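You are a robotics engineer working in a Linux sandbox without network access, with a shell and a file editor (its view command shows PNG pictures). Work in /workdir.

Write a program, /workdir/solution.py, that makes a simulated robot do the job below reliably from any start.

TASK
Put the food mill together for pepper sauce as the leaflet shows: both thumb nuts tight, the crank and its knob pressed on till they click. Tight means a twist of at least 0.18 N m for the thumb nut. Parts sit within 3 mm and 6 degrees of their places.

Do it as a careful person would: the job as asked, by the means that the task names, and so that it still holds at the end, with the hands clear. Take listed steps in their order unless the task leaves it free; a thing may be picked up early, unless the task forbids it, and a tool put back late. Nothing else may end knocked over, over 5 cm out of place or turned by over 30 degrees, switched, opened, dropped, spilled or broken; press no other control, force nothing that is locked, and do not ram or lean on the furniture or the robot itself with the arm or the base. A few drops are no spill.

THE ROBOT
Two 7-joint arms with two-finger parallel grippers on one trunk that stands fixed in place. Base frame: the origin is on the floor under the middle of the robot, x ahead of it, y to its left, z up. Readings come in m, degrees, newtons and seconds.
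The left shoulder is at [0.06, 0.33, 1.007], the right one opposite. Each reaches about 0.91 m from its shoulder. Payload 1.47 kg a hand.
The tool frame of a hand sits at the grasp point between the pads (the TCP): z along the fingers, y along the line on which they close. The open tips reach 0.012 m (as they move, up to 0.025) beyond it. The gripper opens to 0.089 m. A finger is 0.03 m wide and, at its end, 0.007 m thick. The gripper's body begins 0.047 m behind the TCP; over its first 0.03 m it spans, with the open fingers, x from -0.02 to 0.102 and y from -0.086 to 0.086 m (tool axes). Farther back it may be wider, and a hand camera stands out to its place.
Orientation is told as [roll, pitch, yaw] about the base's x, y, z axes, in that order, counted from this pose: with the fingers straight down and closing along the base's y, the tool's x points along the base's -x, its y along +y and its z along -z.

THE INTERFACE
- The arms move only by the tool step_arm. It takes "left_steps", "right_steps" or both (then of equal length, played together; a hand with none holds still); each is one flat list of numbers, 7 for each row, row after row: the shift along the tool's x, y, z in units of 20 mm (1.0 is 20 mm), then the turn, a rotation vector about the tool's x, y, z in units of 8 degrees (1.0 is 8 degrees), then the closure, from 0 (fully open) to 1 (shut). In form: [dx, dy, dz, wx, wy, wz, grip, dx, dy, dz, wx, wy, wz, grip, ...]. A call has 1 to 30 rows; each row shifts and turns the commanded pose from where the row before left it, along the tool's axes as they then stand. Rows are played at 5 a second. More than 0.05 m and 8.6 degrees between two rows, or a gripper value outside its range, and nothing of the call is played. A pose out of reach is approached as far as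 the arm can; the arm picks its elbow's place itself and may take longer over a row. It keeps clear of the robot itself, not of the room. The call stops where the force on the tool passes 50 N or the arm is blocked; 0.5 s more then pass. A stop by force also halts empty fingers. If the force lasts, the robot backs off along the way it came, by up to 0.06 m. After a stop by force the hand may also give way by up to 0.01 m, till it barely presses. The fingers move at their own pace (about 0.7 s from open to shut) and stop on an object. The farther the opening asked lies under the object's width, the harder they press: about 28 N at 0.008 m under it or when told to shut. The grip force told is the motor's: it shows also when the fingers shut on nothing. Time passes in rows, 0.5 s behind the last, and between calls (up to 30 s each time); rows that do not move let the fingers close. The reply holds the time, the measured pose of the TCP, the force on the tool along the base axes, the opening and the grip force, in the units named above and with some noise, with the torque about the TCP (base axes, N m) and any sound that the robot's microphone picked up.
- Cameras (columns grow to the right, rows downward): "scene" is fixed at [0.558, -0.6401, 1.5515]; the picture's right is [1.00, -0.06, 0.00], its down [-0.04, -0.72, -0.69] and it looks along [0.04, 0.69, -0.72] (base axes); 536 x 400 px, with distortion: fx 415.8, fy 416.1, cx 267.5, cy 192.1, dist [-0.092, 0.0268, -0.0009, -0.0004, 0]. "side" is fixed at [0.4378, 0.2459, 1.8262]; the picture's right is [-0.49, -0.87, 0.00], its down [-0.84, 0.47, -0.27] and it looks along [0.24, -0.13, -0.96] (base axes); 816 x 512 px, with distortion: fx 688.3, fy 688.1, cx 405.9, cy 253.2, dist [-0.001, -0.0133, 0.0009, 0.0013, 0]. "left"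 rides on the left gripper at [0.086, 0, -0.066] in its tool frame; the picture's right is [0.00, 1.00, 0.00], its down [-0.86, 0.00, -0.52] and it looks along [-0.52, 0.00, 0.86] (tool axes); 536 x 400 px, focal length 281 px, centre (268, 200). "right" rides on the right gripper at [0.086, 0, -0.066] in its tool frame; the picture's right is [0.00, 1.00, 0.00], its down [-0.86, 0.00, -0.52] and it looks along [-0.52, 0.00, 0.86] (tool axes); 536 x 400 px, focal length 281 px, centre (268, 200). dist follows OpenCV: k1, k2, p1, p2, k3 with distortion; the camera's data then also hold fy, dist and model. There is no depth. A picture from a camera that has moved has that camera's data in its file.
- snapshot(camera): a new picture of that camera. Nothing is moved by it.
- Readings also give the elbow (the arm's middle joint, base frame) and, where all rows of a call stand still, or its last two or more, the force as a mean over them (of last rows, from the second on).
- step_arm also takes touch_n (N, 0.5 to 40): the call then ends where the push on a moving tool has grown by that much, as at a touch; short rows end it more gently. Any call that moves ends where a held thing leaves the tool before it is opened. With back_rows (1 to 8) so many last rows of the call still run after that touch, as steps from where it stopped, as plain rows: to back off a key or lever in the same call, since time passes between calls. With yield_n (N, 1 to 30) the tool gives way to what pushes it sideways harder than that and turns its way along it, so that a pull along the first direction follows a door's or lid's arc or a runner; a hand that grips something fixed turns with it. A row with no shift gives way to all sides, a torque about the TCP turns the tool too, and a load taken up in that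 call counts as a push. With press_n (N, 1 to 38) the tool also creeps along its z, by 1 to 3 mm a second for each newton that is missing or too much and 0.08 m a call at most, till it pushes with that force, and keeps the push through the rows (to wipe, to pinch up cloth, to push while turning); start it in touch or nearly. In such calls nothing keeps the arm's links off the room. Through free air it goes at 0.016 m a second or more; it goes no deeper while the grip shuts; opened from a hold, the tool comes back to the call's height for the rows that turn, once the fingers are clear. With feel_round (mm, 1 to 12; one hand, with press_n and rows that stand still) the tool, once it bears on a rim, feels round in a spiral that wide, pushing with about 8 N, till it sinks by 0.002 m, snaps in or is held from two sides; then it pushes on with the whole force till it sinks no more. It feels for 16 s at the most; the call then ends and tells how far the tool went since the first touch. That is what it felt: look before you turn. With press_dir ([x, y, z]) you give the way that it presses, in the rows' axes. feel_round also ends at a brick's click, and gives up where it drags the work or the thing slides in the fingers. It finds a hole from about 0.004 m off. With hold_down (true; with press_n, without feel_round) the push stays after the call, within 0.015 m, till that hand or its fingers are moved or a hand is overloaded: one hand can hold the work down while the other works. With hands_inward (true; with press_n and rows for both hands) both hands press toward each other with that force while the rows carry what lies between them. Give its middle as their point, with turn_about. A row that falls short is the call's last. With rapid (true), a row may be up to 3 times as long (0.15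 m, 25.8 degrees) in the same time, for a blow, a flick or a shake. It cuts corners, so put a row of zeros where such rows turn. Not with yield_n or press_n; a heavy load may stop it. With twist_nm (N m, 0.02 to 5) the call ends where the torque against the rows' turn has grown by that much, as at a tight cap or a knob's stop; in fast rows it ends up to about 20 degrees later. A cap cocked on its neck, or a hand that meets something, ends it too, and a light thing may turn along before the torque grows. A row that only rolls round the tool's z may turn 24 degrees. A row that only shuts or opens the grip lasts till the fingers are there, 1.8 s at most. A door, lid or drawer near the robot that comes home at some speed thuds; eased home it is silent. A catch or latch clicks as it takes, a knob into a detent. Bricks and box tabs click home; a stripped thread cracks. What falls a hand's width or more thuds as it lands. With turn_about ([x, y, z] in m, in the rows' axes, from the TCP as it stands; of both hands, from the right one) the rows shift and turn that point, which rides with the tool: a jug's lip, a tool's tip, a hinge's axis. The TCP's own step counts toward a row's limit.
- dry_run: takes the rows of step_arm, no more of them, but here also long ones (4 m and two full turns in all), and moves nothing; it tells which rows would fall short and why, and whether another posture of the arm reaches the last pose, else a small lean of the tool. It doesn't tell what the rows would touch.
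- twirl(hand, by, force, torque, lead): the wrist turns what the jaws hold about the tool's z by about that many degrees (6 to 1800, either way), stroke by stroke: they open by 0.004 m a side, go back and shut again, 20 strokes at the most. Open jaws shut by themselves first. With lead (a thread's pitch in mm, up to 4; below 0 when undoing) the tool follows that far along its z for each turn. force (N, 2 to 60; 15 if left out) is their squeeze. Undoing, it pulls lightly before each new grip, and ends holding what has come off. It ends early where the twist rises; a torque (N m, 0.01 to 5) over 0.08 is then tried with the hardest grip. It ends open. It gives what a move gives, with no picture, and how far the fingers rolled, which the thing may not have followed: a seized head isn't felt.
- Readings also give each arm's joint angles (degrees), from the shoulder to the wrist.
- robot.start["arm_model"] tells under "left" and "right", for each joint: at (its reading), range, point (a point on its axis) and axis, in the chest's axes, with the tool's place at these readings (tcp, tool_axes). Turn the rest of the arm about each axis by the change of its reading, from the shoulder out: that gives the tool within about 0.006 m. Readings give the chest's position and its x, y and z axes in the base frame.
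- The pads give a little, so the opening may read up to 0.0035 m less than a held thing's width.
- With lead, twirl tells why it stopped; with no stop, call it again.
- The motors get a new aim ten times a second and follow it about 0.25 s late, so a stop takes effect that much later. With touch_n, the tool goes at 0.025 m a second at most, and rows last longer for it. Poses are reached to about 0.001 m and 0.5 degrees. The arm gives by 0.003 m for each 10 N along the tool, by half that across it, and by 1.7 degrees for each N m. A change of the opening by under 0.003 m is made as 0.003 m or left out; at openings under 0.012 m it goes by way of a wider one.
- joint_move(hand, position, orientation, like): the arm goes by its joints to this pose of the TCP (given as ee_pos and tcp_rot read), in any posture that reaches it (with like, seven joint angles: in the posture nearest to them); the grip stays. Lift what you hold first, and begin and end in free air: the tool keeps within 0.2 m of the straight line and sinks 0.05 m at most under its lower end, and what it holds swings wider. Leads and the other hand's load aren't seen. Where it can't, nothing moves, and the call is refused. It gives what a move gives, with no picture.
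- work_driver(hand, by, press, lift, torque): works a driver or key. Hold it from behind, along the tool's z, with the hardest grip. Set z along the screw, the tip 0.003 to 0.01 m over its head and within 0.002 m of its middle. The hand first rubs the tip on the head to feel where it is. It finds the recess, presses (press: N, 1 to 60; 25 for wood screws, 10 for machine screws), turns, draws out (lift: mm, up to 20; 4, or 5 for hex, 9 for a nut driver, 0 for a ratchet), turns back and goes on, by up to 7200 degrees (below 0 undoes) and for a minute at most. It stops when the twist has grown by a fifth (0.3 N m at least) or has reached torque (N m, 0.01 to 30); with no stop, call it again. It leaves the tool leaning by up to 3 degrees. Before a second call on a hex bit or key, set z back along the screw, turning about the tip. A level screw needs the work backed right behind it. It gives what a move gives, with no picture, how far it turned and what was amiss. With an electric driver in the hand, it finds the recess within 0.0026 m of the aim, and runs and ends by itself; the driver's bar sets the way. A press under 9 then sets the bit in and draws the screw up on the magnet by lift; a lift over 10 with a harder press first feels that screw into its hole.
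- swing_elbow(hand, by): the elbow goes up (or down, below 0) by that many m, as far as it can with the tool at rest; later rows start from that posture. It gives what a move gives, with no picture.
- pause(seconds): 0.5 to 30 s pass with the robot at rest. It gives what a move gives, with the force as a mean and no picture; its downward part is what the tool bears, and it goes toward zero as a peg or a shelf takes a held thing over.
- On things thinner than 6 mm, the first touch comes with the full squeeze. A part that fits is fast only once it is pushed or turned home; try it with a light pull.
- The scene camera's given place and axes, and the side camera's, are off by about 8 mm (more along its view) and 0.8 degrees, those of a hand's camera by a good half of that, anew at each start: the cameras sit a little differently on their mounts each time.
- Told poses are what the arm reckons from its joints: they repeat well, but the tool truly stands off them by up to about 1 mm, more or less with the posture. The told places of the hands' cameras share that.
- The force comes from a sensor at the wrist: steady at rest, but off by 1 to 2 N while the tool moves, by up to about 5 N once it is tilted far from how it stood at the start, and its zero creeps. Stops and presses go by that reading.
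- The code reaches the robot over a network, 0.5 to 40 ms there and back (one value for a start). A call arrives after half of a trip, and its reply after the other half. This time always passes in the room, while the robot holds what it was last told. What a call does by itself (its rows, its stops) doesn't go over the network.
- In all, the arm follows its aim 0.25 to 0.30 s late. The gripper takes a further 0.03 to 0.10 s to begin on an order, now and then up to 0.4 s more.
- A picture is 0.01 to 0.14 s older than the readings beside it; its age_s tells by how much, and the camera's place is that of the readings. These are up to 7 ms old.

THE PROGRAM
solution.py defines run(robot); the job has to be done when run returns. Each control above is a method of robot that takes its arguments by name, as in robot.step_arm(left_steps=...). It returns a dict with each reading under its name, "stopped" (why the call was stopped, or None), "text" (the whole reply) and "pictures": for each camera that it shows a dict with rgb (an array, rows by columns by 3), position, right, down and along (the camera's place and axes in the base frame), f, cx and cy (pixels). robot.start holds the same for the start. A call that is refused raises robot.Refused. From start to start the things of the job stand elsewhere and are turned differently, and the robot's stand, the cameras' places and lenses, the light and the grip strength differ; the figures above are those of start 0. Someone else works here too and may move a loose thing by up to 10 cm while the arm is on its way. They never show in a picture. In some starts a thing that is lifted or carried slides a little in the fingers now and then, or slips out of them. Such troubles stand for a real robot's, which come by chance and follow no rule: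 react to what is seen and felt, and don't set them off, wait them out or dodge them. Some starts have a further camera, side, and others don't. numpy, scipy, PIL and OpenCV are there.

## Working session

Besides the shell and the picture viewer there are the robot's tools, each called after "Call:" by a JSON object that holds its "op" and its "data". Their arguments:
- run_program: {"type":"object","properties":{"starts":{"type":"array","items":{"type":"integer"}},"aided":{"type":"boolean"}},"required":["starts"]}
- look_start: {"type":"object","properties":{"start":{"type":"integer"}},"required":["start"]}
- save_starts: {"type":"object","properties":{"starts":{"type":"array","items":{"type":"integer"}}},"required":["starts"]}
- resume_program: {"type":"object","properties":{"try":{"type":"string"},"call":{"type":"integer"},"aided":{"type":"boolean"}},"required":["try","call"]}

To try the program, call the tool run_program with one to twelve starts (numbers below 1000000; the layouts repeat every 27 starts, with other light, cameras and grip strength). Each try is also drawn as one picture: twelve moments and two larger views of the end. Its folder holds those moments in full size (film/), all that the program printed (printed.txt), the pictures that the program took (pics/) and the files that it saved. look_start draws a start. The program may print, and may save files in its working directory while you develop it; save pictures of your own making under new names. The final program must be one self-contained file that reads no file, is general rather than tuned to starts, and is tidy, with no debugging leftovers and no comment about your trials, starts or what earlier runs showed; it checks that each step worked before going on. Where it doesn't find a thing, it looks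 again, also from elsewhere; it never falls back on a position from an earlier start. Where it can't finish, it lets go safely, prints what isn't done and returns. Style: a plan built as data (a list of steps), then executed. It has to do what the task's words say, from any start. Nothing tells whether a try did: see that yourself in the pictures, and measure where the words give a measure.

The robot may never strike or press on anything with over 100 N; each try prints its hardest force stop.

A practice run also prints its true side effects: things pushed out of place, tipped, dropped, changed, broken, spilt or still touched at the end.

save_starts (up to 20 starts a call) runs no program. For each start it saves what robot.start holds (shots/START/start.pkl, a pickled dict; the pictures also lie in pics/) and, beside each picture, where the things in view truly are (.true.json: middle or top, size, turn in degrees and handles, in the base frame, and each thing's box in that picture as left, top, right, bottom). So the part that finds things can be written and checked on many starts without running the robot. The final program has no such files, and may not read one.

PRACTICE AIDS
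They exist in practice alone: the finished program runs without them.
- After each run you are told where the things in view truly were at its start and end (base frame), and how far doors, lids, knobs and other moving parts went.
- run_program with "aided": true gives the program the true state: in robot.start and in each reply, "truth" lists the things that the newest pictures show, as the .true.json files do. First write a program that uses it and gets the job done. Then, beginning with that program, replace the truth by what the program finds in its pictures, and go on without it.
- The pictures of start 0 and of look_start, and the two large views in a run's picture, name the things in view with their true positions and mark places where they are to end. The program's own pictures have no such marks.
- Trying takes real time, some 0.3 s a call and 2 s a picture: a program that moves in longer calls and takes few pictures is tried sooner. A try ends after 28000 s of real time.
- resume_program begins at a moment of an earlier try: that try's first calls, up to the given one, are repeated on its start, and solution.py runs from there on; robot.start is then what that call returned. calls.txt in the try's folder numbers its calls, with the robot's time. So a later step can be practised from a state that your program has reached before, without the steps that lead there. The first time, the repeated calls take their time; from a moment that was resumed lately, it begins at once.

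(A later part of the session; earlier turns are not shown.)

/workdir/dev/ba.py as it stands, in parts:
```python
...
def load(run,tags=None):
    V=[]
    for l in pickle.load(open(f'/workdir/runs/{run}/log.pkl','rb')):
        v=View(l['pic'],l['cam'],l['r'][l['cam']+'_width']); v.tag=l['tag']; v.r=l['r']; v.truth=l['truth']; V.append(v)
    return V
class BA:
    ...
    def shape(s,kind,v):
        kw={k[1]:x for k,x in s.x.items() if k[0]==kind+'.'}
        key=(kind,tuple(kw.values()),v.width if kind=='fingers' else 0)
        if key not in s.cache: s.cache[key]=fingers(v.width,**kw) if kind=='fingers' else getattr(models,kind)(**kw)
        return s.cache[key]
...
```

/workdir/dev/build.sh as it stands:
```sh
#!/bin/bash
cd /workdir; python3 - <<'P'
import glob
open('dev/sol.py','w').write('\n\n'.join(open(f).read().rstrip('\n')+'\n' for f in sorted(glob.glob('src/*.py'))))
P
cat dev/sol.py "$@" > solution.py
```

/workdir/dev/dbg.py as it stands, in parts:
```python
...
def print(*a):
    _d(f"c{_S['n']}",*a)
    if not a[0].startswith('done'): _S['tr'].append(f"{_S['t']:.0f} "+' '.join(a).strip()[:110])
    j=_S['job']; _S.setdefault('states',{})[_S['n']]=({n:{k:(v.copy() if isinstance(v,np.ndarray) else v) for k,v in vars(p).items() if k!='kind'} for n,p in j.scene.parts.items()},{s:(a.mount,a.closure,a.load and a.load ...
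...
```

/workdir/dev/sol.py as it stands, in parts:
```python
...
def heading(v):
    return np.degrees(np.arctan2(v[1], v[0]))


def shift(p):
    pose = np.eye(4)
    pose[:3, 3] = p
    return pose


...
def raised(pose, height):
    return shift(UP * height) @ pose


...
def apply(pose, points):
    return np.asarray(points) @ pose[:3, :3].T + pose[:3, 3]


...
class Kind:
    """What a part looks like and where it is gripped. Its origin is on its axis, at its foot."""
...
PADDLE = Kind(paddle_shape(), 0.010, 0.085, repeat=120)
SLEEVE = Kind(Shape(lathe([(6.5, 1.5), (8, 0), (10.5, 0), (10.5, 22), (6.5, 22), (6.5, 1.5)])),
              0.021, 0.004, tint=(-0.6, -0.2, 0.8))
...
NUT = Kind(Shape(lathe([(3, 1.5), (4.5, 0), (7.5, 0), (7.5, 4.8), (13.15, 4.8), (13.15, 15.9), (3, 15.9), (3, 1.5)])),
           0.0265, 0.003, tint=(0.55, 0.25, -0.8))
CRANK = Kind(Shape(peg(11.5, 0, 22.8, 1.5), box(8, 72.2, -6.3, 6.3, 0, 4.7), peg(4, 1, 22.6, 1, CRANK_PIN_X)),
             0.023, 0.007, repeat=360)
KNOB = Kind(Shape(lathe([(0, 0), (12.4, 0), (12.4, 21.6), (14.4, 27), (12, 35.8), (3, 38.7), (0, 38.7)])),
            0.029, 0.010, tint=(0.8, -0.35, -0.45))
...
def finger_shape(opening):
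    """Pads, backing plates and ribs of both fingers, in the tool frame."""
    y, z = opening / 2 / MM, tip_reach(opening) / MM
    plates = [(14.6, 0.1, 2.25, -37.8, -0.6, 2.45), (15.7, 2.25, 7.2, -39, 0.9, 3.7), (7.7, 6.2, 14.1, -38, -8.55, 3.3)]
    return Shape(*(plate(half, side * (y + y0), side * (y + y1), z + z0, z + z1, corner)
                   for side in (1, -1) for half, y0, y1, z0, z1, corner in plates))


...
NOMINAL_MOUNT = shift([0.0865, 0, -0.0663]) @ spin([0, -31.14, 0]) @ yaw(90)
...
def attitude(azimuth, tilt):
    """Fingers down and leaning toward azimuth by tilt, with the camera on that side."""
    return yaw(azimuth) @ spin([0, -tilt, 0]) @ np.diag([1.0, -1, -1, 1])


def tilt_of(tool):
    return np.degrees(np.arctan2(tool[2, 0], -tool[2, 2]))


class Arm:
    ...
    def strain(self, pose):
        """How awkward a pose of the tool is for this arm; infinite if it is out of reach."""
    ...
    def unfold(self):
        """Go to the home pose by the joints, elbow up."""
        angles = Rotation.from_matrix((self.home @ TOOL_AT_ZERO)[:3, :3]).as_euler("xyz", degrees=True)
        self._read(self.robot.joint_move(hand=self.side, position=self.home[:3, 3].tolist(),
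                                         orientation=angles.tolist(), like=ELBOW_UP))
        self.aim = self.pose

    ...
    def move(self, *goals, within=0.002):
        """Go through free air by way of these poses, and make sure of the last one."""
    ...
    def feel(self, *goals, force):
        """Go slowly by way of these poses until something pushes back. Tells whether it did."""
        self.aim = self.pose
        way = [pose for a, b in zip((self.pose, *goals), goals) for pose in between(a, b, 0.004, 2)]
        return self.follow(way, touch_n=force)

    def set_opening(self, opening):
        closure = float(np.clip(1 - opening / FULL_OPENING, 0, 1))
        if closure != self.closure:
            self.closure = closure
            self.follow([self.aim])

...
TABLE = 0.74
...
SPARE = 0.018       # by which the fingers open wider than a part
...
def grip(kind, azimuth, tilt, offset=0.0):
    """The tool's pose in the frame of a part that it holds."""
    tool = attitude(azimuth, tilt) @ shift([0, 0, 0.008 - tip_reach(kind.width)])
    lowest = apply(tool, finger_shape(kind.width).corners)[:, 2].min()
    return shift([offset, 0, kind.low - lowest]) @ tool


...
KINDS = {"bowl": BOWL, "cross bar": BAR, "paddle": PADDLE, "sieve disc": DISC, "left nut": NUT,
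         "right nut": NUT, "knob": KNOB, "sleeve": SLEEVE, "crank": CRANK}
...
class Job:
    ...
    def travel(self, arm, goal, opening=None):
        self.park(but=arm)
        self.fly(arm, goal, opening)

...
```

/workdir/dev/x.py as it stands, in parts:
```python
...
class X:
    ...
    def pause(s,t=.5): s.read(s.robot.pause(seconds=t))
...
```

```bash
cd /workdir && python3 - <<'P'
import pickle
for s,nm in((17,'thumb nut'),(16,'thumb nut'),(8,'spacer sleeve'),(9,'mill crank')):
    log=pickle.load(open(f'runs/017_start{s}/log.pkl','rb')); last=None; print('==',s)
    for i,v in enumerate(log):
        T=sorted((tuple(round(x,2) for x in t['centre']),t['tilt']) for t in v['truth'] if t['name']==nm and t['centre'][2]<.87)
        if T!=last and T: print(i,v['tag'],T); last=T
P
```

```text
== 17
0 10s c4 [((0.54, -0.09, 0.75), 0), ((0.55, -0.23, 0.75), 0)]
26 166s c90 [((0.17, -0.12, 0.06), 90), ((0.55, -0.23, 0.75), 0)]
29 189s c103 [((0.17, -0.12, 0.06), 90)]
== 16
0 10s c4 [((0.56, -0.14, 0.75), 0), ((0.69, -0.26, 0.75), 0)]
26 168s c89 [((0.69, -0.26, 0.75), 0)]
44 290s c181 [((0.16, -0.07, 0.05), 0)]
== 8
0 10s c4 [((0.68, 0.29, 0.75), 0)]
16 109s c57 [((0.56, 0.28, 0.75), 180)]
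18 124s c68 [((0.65, 0.42, 0.01), 90)]
19 127s c70 [((0.66, 0.47, 0.01), 90)]
== 9
0 10s c4 [((0.67, -0.22, 0.75), 0)]
70 525s c311 [((0.61, -0.06, 0.75), 90)]
```

```bash
cd /workdir && cat dev/util.py | head -40; python3 - <<'P'
import pickle,glob,sys,numpy as np
sys.path.insert(0,'dev')
from sol import *
N={'sieve disc':'sieve disc','paddle':'mill paddle','sleeve':'spacer sleeve','cross bar':'cross bar','left nut':'thumb nut','right nut':'thumb nut','crank':'mill crank','knob':'crank knob'}
for f in sorted(glob.glob('runs/01[567]*')):
    log=pickle.load(open(f+'/log.pkl','rb'))
    for i,v in enumerate(log):
        if v['load']:
            n,h=v['load']; k=KINDS[n]; c=k.shape.corners; mid=(c.min(0)+c.max(0))/2
            if k is PADDLE: mid[:2]=0
            p=apply(v['pose']@h,mid); ts=[t for t in v['truth'] if t['name']==N[n]]
            if not ts: continue
            t=min(ts,key=lambda t:norm(p-t['centre'])); d=(t['centre']-p)*1000
            if norm(d)>3 or t['tilt']>3: print(f[5:],i,n,'base',d.round(1),'tool',(d@v['pose'][:3,:3]).round(1),'tilt',t['tilt'],'tooltilt',round(tilt_of(v['pose'])),v['opening'])
P
```

```text
import sys; sys.path.insert(0,'/workdir/dev')
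from sol import *
import pickle,glob,time
np.set_printoptions(precision=2,suppress=True,linewidth=170)
NAMES={'food mill bowl':'bowl','sieve disc':'disc','mill paddle':'paddle','spacer sleeve':'sleeve','cross bar':'bar','thumb nut':'nut','mill crank':'crank','crank knob':'knob'}
SHAPES=dict(bowl=BOWL.shape,disc=DISC.shape,paddle=PADDLE.shape,sleeve=SLEEVE.shape,bar=BAR.shape,nut=NUT.shape,crank=CRANK.shape,knob=KNOB.shape)
def true_pose(t):
    k=NAMES[t['name']]; T=shift([*t['centre'][:2],t['foot_top_z'][0]])@yaw(t['yaw'])
    return k,T@shift({'bowl':[0,-.0485,0],'crank':[-.0305,0,0]}.get(k,[0,0,0]))
def six(T): return np.r_[T[:3,3]*1000,rotvec(T)]
def draw(v,things,sc=1,im=None):
    if im is None: im=cv2.resize(np.clip(v.image,0,255).astype(np.uint8)[:,:,::-1],None,fx=sc,fy=sc,interpolation=cv2.INTER_CUBIC)
    for sh,T in things:
        eye=apply(inv(T),v.camera[:3,3]); P,D=sh.outline(eye,4*norm(eye)/v.focal)
        for p in v.pixels(apply(T,P)): cv2.circle(im,tuple(int(x) for x in np.round(np.clip((p+.5)*sc-.5,-1e4,1e4)*16)),10,(0,255,0),-1,cv2.LINE_AA,4)
    return im
def grid(ims,cols,out='/tmp/a.png'):
    ims=list(ims)
    while len(ims)%cols: ims.append(ims[0]*0)
    cv2.imwrite(out,np.vstack([np.hstack(ims[i:i+cols]) for i in range(0,len(ims),cols)]))
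015_start0 12 sieve disc base [ 0.1  0.4 -0.9] tool [-0.5 -0.5  0.7] tilt 20 tooltilt 30 0.0099
015_start0 13 sieve disc base [ 0.2 -0.  -0.1] tool [0.1 0.  0.2] tilt 20 tooltilt 30 0.0099
015_start0 18 sieve disc base [0.  1.  0.5] tool [-0.  -0.9 -0.6] tilt 20 tooltilt 30 0.0099
015_start0 19 sieve disc base [0.1 0.7 0.1] tool [ 0.1 -0.7 -0.1] tilt 20 tooltilt 30 0.0099
015_start0 24 sieve disc base [-0.3  0.  -0.4] tool [-0.4  0.1  0.2] tilt 20 tooltilt 30 0.0099
015_start0 25 sieve disc base [-0.3  0.3 -0.4] tool [-0.5 -0.3  0.2] tilt 20 tooltilt 30 0.0099
015_start0 30 sieve disc base [ 0.3  0.1 -0.2] tool [ 0.1 -0.2  0.3] tilt 20 tooltilt 30 0.0099
015_start0 31 sieve disc base [-0.4  0.3 -0.7] tool [-0.7 -0.3  0.4] tilt 21 tooltilt 30 0.0099
015_start5 9 sieve disc base [0.  0.1 1.8] tool [ 0.9 -0.2 -1.6] tilt 20 tooltilt 30 0.0099
015_start5 10 sieve disc base [0.2 0.5 1.9] tool [ 1.  -0.5 -1.6] tilt 14 tooltilt 24 0.0099
015_start5 15 sieve disc base [0.  0.4 1.2] tool [ 0.5 -0.4 -1.1] tilt 20 tooltilt 30 0.0099
015_start5 16 sieve disc base [-0.7  0.8  1. ] tool [-0.3 -0.8 -1.2] tilt 14 tooltilt 24 0.0099
016_start4 23 cross bar base [ 0.   1.  -5.3] tool [-0.9 -0.1  5.4] tilt 4 tooltilt 20 0.026
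017_start12 13 paddle base [-0.9  0.3 -5.6] tool [-3.7  0.   4.4] tilt 0 tooltilt 30 0.0096
017_start14 11 paddle base [-1.7 -0.4 -4.7] tool [-2.9  0.9  4. ] tilt 0 tooltilt 20 0.0095
017_start17 21 cross bar base [-0.1  0.9 -4. ] tool [-2.2  0.1  3.5] tilt 4 tooltilt 20 0.0261
017_start17 29 left nut base [-2.  -0.1 -4.8] tool [-3.5  0.1  3.8] tilt 3 tooltilt 20 0.0261
```

```bash
cd /workdir
cat > dev/gripstat.py <<'P'

# ---- experiment: how flat does a part land with different grips (ordinary carries)
def run(robot):
    job=Job(robot); f=open('dbg.txt','w')
    for a in job.arms.values(): a.unfold(); a.mount=NOMINAL_MOUNT
    def truth(arm): return robot.snapshot(camera=arm.side)['truth']
    def hold(kind,tilt,corner):
        t=grip(kind,0,tilt).copy()
        if corner:
            c=apply(t,finger_shape(kind.width).corners); t[0,3]-=c[c[:,2]<c[:,2].min()+.0003,0].mean()
        return t
    VAR=[(0,0),(20,1)]; n=0; vi=0
    for side,name,kind,spot in (('right','thumb nut',NUT,(0.70,-0.33)),('left','spacer sleeve',SLEEVE,(0.70,0.40)),('right','thumb nut',NUT,(0.70,-0.33)),('right','crank knob',KNOB,(0.70,-0.33))):
        arm=job.arms[side]; drops=0; at=None; dry=0
        while drops<4 and dry<14:
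            if at is None:
                job.travel(arm,shift([.66,spot[1]*.7,1.02])@attitude(0,30),kind.width+SPARE)
                T=[t for t in truth(arm) if t['name']==name and .74<t['centre'][2]<.77 and t['tilt'] in(0,180) and arm.strain(shift([*t['centre'][:2],.93])@attitude(0,10))<np.inf]
                if not T: break
                at=shift([*T[0]['centre'][:2],TABLE])
            tilt,corner=VAR[vi%len(VAR)]; h=hold(kind,tilt,corner); goal=shift([*spot,TABLE])
            try:
                arm.move(raised(at@h,.045)); arm.move(at@h); arm.set_opening(0)
            except Trouble: break
            if abs(arm.opening-kind.width)>.003: arm.set_opening(kind.width+SPARE); at=None; dry+=1; continue
            n+=1; dry+=1
            try:
                arm.move(raised(at@h,.18),raised(goal@h,.18),shift([0,.06,.18])@goal@h,shift([0,-.03,.18])@goal@h,raised(goal@h,.18),raised(goal@h,.03))
                arm.feel(raised(goal@h,-.003),force=3); arm.set_opening(kind.width+SPARE); at=goal
            except Trouble as e:
                p=(arm.pose@inv(h))[:3,3]; robot.pause(seconds=2)
                job.travel(arm,shift([.66,spot[1]*.9,1.05])@attitude(0,25),kind.width+SPARE)
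                T=[t for t in truth(arm) if t['name']==name]
                f.write(f"{name} tilt{tilt} corner{corner} h{p[2]-TABLE:.2f} w{arm.opening} -> {[(np.round((t['centre']-p)[:2]*1000).tolist(),t['centre'][2],t['tilt']) for t in T]}\n"); f.flush()
                drops+=1; vi+=1; at=None; dry=0
    f.write(f'{n} carries\n')
P
bash dev/build.sh dev/gripstat.py
```

```text
(no output)
```

Call:
{"op": "run_program", "data": {"starts": [3,8], "aided": true}}

```text
start 3: the program ran to its end; ended at 379 s after 215 calls; force stops 0; side effects: none; picture: runs/018_start3/film.png
truly, at the start (base frame, m): food mill bowl middle [0.742, 0.098, 0.815], turned -88.0 degrees; sieve disc middle [0.57, 0.299, 0.751], turned -178.0 degrees; mill paddle middle [0.763, 0.324, 0.799], turned -61.0 degrees; spacer sleeve middle [0.666, 0.33, 0.751], turned 173.0 degrees; cross bar middle [0.64, -0.064, 0.748], turned 6.0 degrees; thumb nut middle [0.558, -0.146, 0.748], turned -162.0 degrees; thumb nut middle [0.662, -0.221, 0.748], turned 178.0 degrees; mill crank middle [0.61, -0.176, 0.751], turned -90.0 degrees; crank knob middle [0.707, -0.168, 0.759], turned -171.0 degrees
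truly, at the end (base frame, m): 
truly, parts that move: gift box left front ear turns from 90 (shut) to 0 (open) degrees: -0 at the start, -0 to -0 on the way, 0 at the end; gift box left inner wall turns from 90 (shut) to 0 (open) degrees: -0 at the start, -0 to -0 on the way, -0 at the end; gift box left wall top turns from 90 (shut) to 0 (open) degrees: -0 at the start, -0 to -0 on the way, -0 at the end; gift box left outer wall turns from 90 (shut) to 0 (open) degrees: -0 at the start, -0 to -0 on the way, 0 at the end; gift box front wall turns from 90 (shut) to 0 (open) degrees: 0 at the start, 0 to 0 on the way, 0 at the end; gift box left back ear turns from 90 (shut) to 0 (open) degrees: 0 at the start, 0 to 0 on the way, 0 at the end; gift box left lid wing turns from 90 (shut) to 0 (open) degrees: 0 at the start, 0 to 0 on the way, -0 at the end; gift box back wall turns from 90 (shut) to 0 (open) degrees: -0 at the start, -0 to -0 on the way, -0 at the end

start 8: the program ran to its end; ended at 975 s after 541 calls; force stops 0; side effects: fm knob on the floor; picture: runs/018_start8/film.png
truly, at the start (base frame, m): food mill bowl middle [0.691, 0.083, 0.815], turned -88.0 degrees; sieve disc middle [0.588, 0.283, 0.751], turned 178.0 degrees; mill paddle middle [0.77, 0.317, 0.799], turned -92.0 degrees; spacer sleeve middle [0.681, 0.289, 0.751], turned -159.0 degrees; cross bar middle [0.711, -0.079, 0.748], turned 1.0 degrees; thumb nut middle [0.609, -0.127, 0.748], turned 176.0 degrees; thumb nut middle [0.578, -0.212, 0.748], turned 175.0 degrees; mill crank middle [0.648, -0.2, 0.751], turned -72.0 degrees; crank knob middle [0.722, -0.188, 0.759], turned -153.0 degrees
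truly, at the end (base frame, m): food mill bowl middle [0.691, 0.083, 0.815], turned -88.0 degrees; sieve disc middle [0.588, 0.283, 0.751], turned 178.0 degrees; mill paddle middle [0.77, 0.317, 0.799], turned -92.0 degrees; spacer sleeve middle [0.628, 0.598, 0.751], turned 122.0 degrees; cross bar middle [0.711, -0.079, 0.748], turned 1.0 degrees; thumb nut middle [0.684, -0.425, 0.754], turned -7.0 degrees; thumb nut middle [0.695, -0.274, 0.751], turned -25.0 degrees; mill crank middle [0.648, -0.2, 0.751], turned -72.0 degrees; crank knob middle [0.287, -0.348, 0.014], turned 111.0 degrees; rubber bung middle [0.618, 0.549, 0.753], turned 180.0 degrees; gift box left inner wall middle [0.649, -0.479, 0.741], turned to -0.0 degrees (shut 90.0, open 0.0); jar lid middle [0.598, 0.659, 0.757], turned 180.0 degrees; airlock cap middle [0.723, 0.575, 0.748], turned -179.0 degrees; gift box left wall top middle [0.649, -0.51, 0.741], turned to -0.0 degrees (shut 90.0, open 0.0); gift box left outer wall middle [0.649, -0.541, 0.741], turned to -0.0 degrees (shut 90.0, open 0.0); airlock middle [0.728, 0.664, 0.779], turned 180.0 degrees
truly, parts that move: gift box left front ear turns from 90 (shut) to 0 (open) degrees: -0 at the start, -0 to -0 on the way, -0 at the end; gift box left inner wall turns from 90 (shut) to 0 (open) degrees: -0 at the start, -0 to -0 on the way, -0 at the end; gift box left wall top turns from 90 (shut) to 0 (open) degrees: -0 at the start, -0 to -0 on the way, -0 at the end; gift box left outer wall turns from 90 (shut) to 0 (open) degrees: -0 at the start, -0 to -0 on the way, -0 at the end; gift box front wall turns from 90 (shut) to 0 (open) degrees: 0 at the start, 0 to 0 on the way, 0 at the end; gift box left back ear turns from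 90 (shut) to 0 (open) degrees: 0 at the start, 0 to 0 on the way, 0 at the end; gift box left lid wing turns from 90 (shut) to 0 (open) degrees: 0 at the start, 0 to 0 on the way, 0 at the end; gift box back wall turns from 90 (shut) to 0 (open) degrees: -0 at the start, -0 to -0 on the way, -0 at the end
```

```bash
cd /workdir && cat runs/018_start*/dbg.txt
```

```text
thumb nut tilt0 corner0 h0.11 w0.044 -> [([-1.0, -2.0], 0.748, 0), ([104.0, -75.0], 0.748, 0)]
thumb nut tilt20 corner1 h0.13 w0.044 -> [([-1.0, -1.0], 0.748, 0), ([-38.0, 109.0], 0.748, 0)]
thumb nut tilt0 corner0 h0.14 w0.0448 -> [([-21.0, 38.0], 0.748, 0), ([-37.0, 109.0], 0.748, 0)]
thumb nut tilt20 corner1 h0.18 w0.044 -> [([-86.0, 70.0], 0.748, 0), ([-37.0, 118.0], 0.748, 0)]
thumb nut tilt0 corner0 h0.16 w0.0448 -> [([80.0, -193.0], 0.748, 180), ([-38.0, 109.0], 0.748, 0)]
thumb nut tilt20 corner1 h0.12 w0.0448 -> [([80.0, -194.0], 0.748, 180), ([18.0, 55.0], 0.748, 180)]
thumb nut tilt0 corner0 h0.18 w0.0448 -> []
28 carries
thumb nut tilt0 corner0 h0.12 w0.044 -> [([41.0, 5.0], 0.748, 180), ([-122.0, 118.0], 0.748, 0)]
thumb nut tilt20 corner1 h0.17 w0.0445 -> [([38.0, 77.0], 0.748, 180), ([-163.0, 114.0], 0.748, 0)]
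thumb nut tilt0 corner0 h0.13 w0.0447 -> [([3.0, -4.0], 0.748, 180), ([-122.0, 118.0], 0.748, 0)]
thumb nut tilt20 corner1 h0.14 w0.0445 -> [([40.0, 9.0], 0.748, 0), ([-122.0, 118.0], 0.748, 0)]
spacer sleeve tilt0 corner0 h0.17 w0.0387 -> [([6.0, -3.0], 0.751, 0)]
spacer sleeve tilt20 corner1 h0.18 w0.0387 -> [([-72.0, 205.0], 0.751, 90)]
thumb nut tilt0 corner0 h0.14 w0.044 -> [([-16.0, -95.0], 0.754, 90), ([-122.0, 118.0], 0.748, 0)]
thumb nut tilt20 corner1 h0.11 w0.044 -> [([-16.0, -95.0], 0.754, 90), ([5.0, 18.0], 0.748, 0)]
thumb nut tilt0 corner0 h0.14 w0.044 -> [([-15.0, -95.0], 0.754, 90), ([-4.0, 56.0], 0.751, 36)]
crank knob tilt20 corner1 h0.03 w0.0467 -> [([-413.0, -17.0], 0.014, 86)]
81 carries
```

```bash
cd /workdir
grep -B3 "doesn't show on its stud" runs/017_start1[234]/dbg.txt | grep "track_fitted" | cut -c6-120; for s in 9 10 18; do grep -B8 "didn't go down" runs/017_start$s/dbg.txt | cut -c1-130 | tail -7; done; for s in 14 15 10; do grep -B16 "done: tighten the left" runs/017_start$s/dbg.txt | grep twist_nm | tail -3; done
```

```text
017_start12/dbg.txt-390   v56 track_fitted right nut q0.12/1.00 e[2.1 1.0 -0.3] 0.0s
017_start12/dbg.txt-399   v58 track_fitted right nut q0.06/1.00 e[3.9 2.1 -0.5] 0.0s
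017_start13/dbg.txt-324   v48 track_fitted right nut q0.00/0.00  0.0s
017_start13/dbg.txt-348   v52 track_fitted right nut q0.00/0.00  0.0s
017_start13/dbg.txt-355   v54 track_fitted right nut q0.00/0.00  0.0s
017_start13/dbg.txt-361   v56 track_fitted right nut q0.00/0.00  0.0s
017_start13/dbg.txt-412   v63 track_fitted right nut q0.00/0.00  0.0s
017_start13/dbg.txt-418   v65 track_fitted right nut q0.00/0.00  0.0s
017_start14/dbg.txt-298   v47 track_fitted right nut q0.04/1.00 e[-3.0 0.2 -0.3] 0.0s
017_start14/dbg.txt-305   v49 track_fitted right nut q0.20/1.00 e[-0.7 0.1 -0.5] 0.0s
017_start14/dbg.txt-311   v51 track_fitted right nut q0.06/1.00 e[-2.3 1.0 -0.4] 0.0s
112   v16 track_mill bowl q0.86/0.62 e[-0.4 0.1 -0.9] a0.1 0.2s
114   v17 track_held sleeve q0.71/0.61 e[0.4 0.2 -0.8] lean0.3/1 0.1s
114   v17 track_mill bowl q0.85/0.61 e[-0.7 0.1 -1.0] a0.1 0.2s
120   c58 l {'touch_n': 4} [682.7 104.0 878.9] F [-0.1 0.6 0.8] Mz -0.03 w 0.0209 27.8 stopped in row 23 (left hand): touch
120   v18 track_held sleeve q0.61/0.47 e[0.9 -0.1 1.3] 0.1s
120   v18 track_mill bowl q0.79/0.36 e[-0.6 -0.1 -0.9] a0.1 0.2s
120 c59   trouble: the sleeve didn't go down onto its seat
134   v21 track_mill bowl q0.88/0.44 e[-1.2 -1.0 -0.3] a0.5 0.1s
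135   v22 track_held cross bar q0.78/0.53 e[-0.3 -1.2 -0.4] a0.3 0.2s
135   v22 track_mill bowl q0.87/0.45 e[-1.2 -0.7 -0.1] a0.5 0.1s
141   c74 l {'touch_n': 8} [663.6 126.8 901.5] F [-1.0 0.0 5.9] Mz 0.03 w 0.026 28.2
141   v23 track_held cross bar q0.65/0.47 e[0.1 3.0 0.1] a-0.7 lean3.7/0 0.2s
141   v23 track_mill bowl q0.86/0.41 e[-1.1 -0.6 0.0] a0.4 0.2s
141 c75   trouble: the cross bar didn't go down onto its seat
166   v25 track_mill bowl q0.79/0.44 e[-1.3 -1.9 -0.6] a-0.4 0.1s
167   v26 track_held cross bar q0.75/0.58 e[-0.1 -1.2 -0.8] a-0.3 lean0.2/1 0.2s
167   v26 track_mill bowl q0.79/0.44 e[-1.0 -1.7 -0.6] a-0.5 0.1s
173   c92 l {'touch_n': 8} [656.0 93.0 901.2] F [-1.7 1.5 5.7] Mz -0.02 w 0.0259 27.9
173   v27 track_held cross bar q0.80/0.46 e[-0.4 -2.0 0.7] a-0.6 lean1.5/0 0.2s
173   v27 track_mill bowl q0.79/0.35 e[-1.0 -1.5 -0.8] a-0.5 0.2s
173 c93   trouble: the cross bar didn't go down onto its seat
244   c148 l {'twist_nm': 0.14} [710.8 207.4 911.9] F [-0.1 -2.4 -0.2] Mz 0.02 w 0.0258 27.8
253   c154 l {'twist_nm': 0.14} [710.5 208.8 910.0] F [-0.4 2.3 0.4] Mz -0.23 w 0.0258 28.3 stopped in row 11 (left hand): twist
259   c160 l {'twist_nm': 0.24} [710.8 208.2 910.5] F [0.7 -0.4 0.3] Mz -0.08 w 0.0269 28.3 stopped in row 1 (left hand): twist
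253   c147 l {'twist_nm': 0.14} [642.1 193.6 910.2] F [-0.5 -0.5 0.0] Mz -0.02 w 0.0268 28.6
262   c152 l {'twist_nm': 0.14} [642.5 194.9 910.7] F [0.5 1.9 0.1] Mz -0.04 w 0.026 28.0 stopped in row 11 (left hand): twist
268   c158 l {'twist_nm': 0.24} [641.9 192.3 910.9] F [0.4 -0.5 0.1] Mz -0.18 w 0.0268 27.9 stopped in row 1 (left hand): twist
273   c164 l {'twist_nm': 0.14} [656.5 183.5 911.0] F [-0.6 0.6 0.0] Mz -0.03 w 0.0265 28.3
282   c170 l {'twist_nm': 0.14} [655.6 183.7 910.2] F [0.4 1.9 0.9] Mz -0.14 w 0.026 27.6 stopped in row 11 (left hand): twist
288   c176 l {'twist_nm': 0.24} [655.8 182.7 910.8] F [0.0 0.0 0.3] Mz -0.15 w 0.0269 27.5 stopped in row 1 (left hand): twist
```

```bash
cd /workdir; sed -n '/done: start the right/,/trouble/p' runs/017_start13/dbg.txt | cut -c1-120 | tail -9; python3 - <<'P'
import pickle,sys,numpy as np
sys.path.insert(0,'dev')
from sol import *
for s,rng,nm in((14,range(34,42),'left nut'),(15,range(36,43),'left nut'),(10,range(40,47),'left nut')):
    log=pickle.load(open(f'runs/017_start{s}/log.pkl','rb')); out=[]; first=None
    for i,v in enumerate(log):
        p=v['parts'][nm][0]; T=v['truth'] or []
        b=[t for t in T if t['name']=='food mill bowl']; n=[t for t in T if t['name']=='thumb nut' and p is not None and np.linalg.norm(p[:3,3]+[0,0,.008]-t['centre'])<.006]
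        if b and n and .88<n[0]['centre'][2]<.8965 and len(out)<16: out.append(f"{v['tag'].split()[1]}:{n[0]['yaw']-b[0]['yaw']:.0f}/{n[0]['centre'][2]*1000:.0f}")
    print(s,*out)
P
```

```text
310   v46 track_mill bowl q0.72/0.40 e[-1.4 -0.3 -0.6] a-0.2 0.3s
310   v46 track_fitted right nut q0.00/0.00  0.0s
315   c191 r {'touch_n': 6} [633.2 16.5 915.3] F [0.2 0.3 0.6] Mz 0.02 w 0.0399 0.1
315   v47 track_mill bowl q0.77/0.35 e[-1.4 -0.3 -0.9] a-0.5 0.2s
315   v47 track_fitted right nut q0.86/1.00 e[-0.3 0.0 -0.6] 0.0s
320   c194 r {'twist_nm': 0.14} [632.8 17.7 914.8] F [-0.7 3.2 0.6] Mz 0.06 w 0.0269 27.4
324   v48 track_mill bowl q0.75/0.38 e[-1.4 -1.0 -0.9] a-0.5 0.2s
324   v48 track_fitted right nut q0.00/0.00  0.0s
324 c197   trouble: the right nut doesn't show on its stud
14 c95:-39/895 c99:-84/895 c103:-84/895 c106:-84/895 c111:36/894 c117:157/893 c122:277/893 c128:37/892 c134:156/891 c140:276/891 c146:37/890 c151:156/889 c157:-46/889 c168:-45/889 c173:-45/889 c175:-45/889
15 c95:-32/895 c99:-77/895 c103:-77/895 c106:-77/895 c111:43/894 c116:163/893 c122:-77/893 c128:43/892 c133:163/891 c139:-77/891 c145:43/890 c150:163/889 c155:-22/889 c165:-39/889 c170:-39/889 c172:-39/889
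10 c112:-28/895 c116:-73/895 c120:-73/895 c123:-73/895 c128:48/894 c133:169/893 c139:-72/893 c145:49/892 c150:169/891 c156:-69/891 c161:52/890 c167:172/890 c173:-27/889 c184:-36/889 c189:-36/889 c193:-36/889
```

```bash
cd /workdir
cat dev/show.py; python3 dev/show.py 017_start13 3 0.8 - 46 47 48
```

```text
import sys; sys.path.insert(0,'/workdir/dev')
from util import *
# show.py run cols scale crop|- idx...
log=pickle.load(open(glob.glob(f'/workdir/runs/{sys.argv[1]}*/log.pkl')[0],'rb'))
if len(sys.argv)<3: print([(i,e['tag']) for i,e in enumerate(log)]); sys.exit()
cols,sc=int(sys.argv[2]),float(sys.argv[3]); ims=[]
for i in sys.argv[5:]:
    e=log[int(i)]; im=e['pic']['rgb'][:,:,::-1]
    if sys.argv[4]!='-': x0,y0,x1,y1=map(int,sys.argv[4].split(',')); im=im[y0:y1,x0:x1]
    im=cv2.resize(im,None,fx=sc,fy=sc,interpolation=cv2.INTER_CUBIC); cv2.putText(im,f"{i} {e['tag']}",(4,14),0,.5,(0,255,255),1); ims.append(im)
grid(ims,cols)
```

View /tmp/a.png

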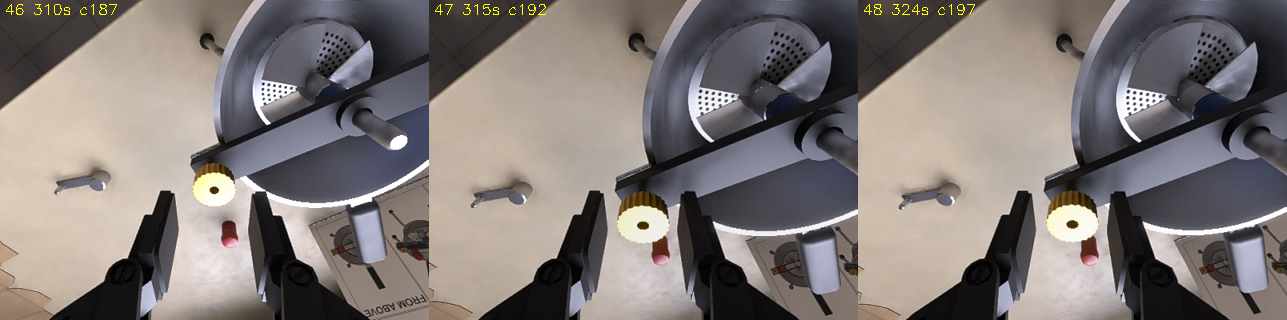

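```bash
cd /workdir && cp -r src /tmp/src_v1 && python3 - <<'P'
import sys; sys.path.insert(0,'dev')
from sol import *
from scipy.spatial import ConvexHull
for n,k,com in(('paddle',PADDLE,(0,0,.028)),('crank',CRANK,(.014,0,.009)),('knob',KNOB,(0,0,.0195))):
    h=ConvexHull(k.shape.corners); d=-(h.equations[:,:3]@com+h.equations[:,3]); out=set()
    for eq,dd,s in zip(h.equations,d,h.simplices):
        p=com+eq[:3]*dd
        if (h.equations[:,:3]@p+h.equations[:,3]).max()<1e-7: out.add((round(np.degrees(np.arccos(-eq[2]))),round(heading(eq)) if n!='knob' else 0,round(dd*1000,1)))
    print(n,sorted(out))
P
grep -h "take " runs/01[67]*/dbg.txt | sed -E 's/^[0-9]+ take //; s/ off.*//' | sort | uniq -c | awk '{printf "%s; ",$0}' | sed 's/  */ /g'
```

```text
paddle [(0, 180, np.float64(28.0)), (110, -125, np.float64(35.6)), (110, -5, np.float64(35.6)), (110, 115, np.float64(35.6)), (180, 180, np.float64(90.0))]
crank [(0, -180, np.float64(9.0)), (90, -86, np.float64(10.5)), (90, 86, np.float64(10.5)), (180, -8, np.float64(13.8)), (180, 7, np.float64(13.8))]
knob [(0, 0, np.float64(19.5)), (86, 0, np.float64(13.7)), (162, 0, np.float64(19.2)), (180, 0, np.float64(19.2))]
 1 346 c214 not done: put the sleeve on the shaft; put the cross bar on; start the left thumb nut; tighten the left thumb nut; start the right thumb nut; tighten the right thumb nut; put the crank on the shaft; press the crank till it clicks; put the knob on the crank; press the knob till it clicks; take the hands clear; 1 425 c273 not done: tighten the right thumb nut; put the crank on the shaft; press the crank till it clicks; put the knob on the crank; press the knob till it clicks; take the hands clear; 1 463 c304 done: take the hands clear; 1 464 c311 done: take the hands clear; 1 471 c298 done: take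 the hands clear; 1 478 c309 done: take the hands clear; 1 551 c340 done: take the hands clear; 1 564 c350 done: take the hands clear; 1 577 c351 done: take the hands clear; 1 578 c367 not done: start the right thumb nut; tighten the right thumb nut; put the crank on the shaft; press the crank till it clicks; put the knob on the crank; press the knob till it clicks; take the hands clear; 1 598 c367 not done: start the right thumb nut; tighten the right thumb nut; put the crank on the shaft; press the crank till it clicks; put the knob on the crank; press the knob till it clicks; take the hands clear; 1 603 c373 done: take the hands clear; 1 609 c376 done: take the hands clear; 1 620 c431 done: take the hands clear; 1 876 c492 not done: put the crank on the shaft; press the crank till it clicks; put the knob on the crank; press the knob till it clicks; take the hands clear; 1 922 c513 not done: put the crank on the shaft; press the crank till it clicks; put the knob on the crank; press the knob till it clicks; take the hands clear; 3 crank left tilt20; 7 crank right tilt20; 2 crank right tilt25; 8 cross bar left tilt20; 4 cross bar left tilt25; 6 cross bar right tilt20; 2 cross bar right tilt25; 1 knob left tilt20; 9 knob right tilt20; 1 knob right tilt30; 1 left nut left tilt15; 12 left nut left tilt20; 3 left nut left tilt25; 1 left nut left tilt30; 13 paddle left tilt20; 3 paddle left tilt25; 2 paddle left tilt30; 5 right nut left tilt20; 3 right nut right tilt15; 8 right nut right tilt20; 1 right nut right tilt40; 16 sieve disc left tilt10; 3 sleeve left tilt15; 15 sleeve left tilt20; 
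```

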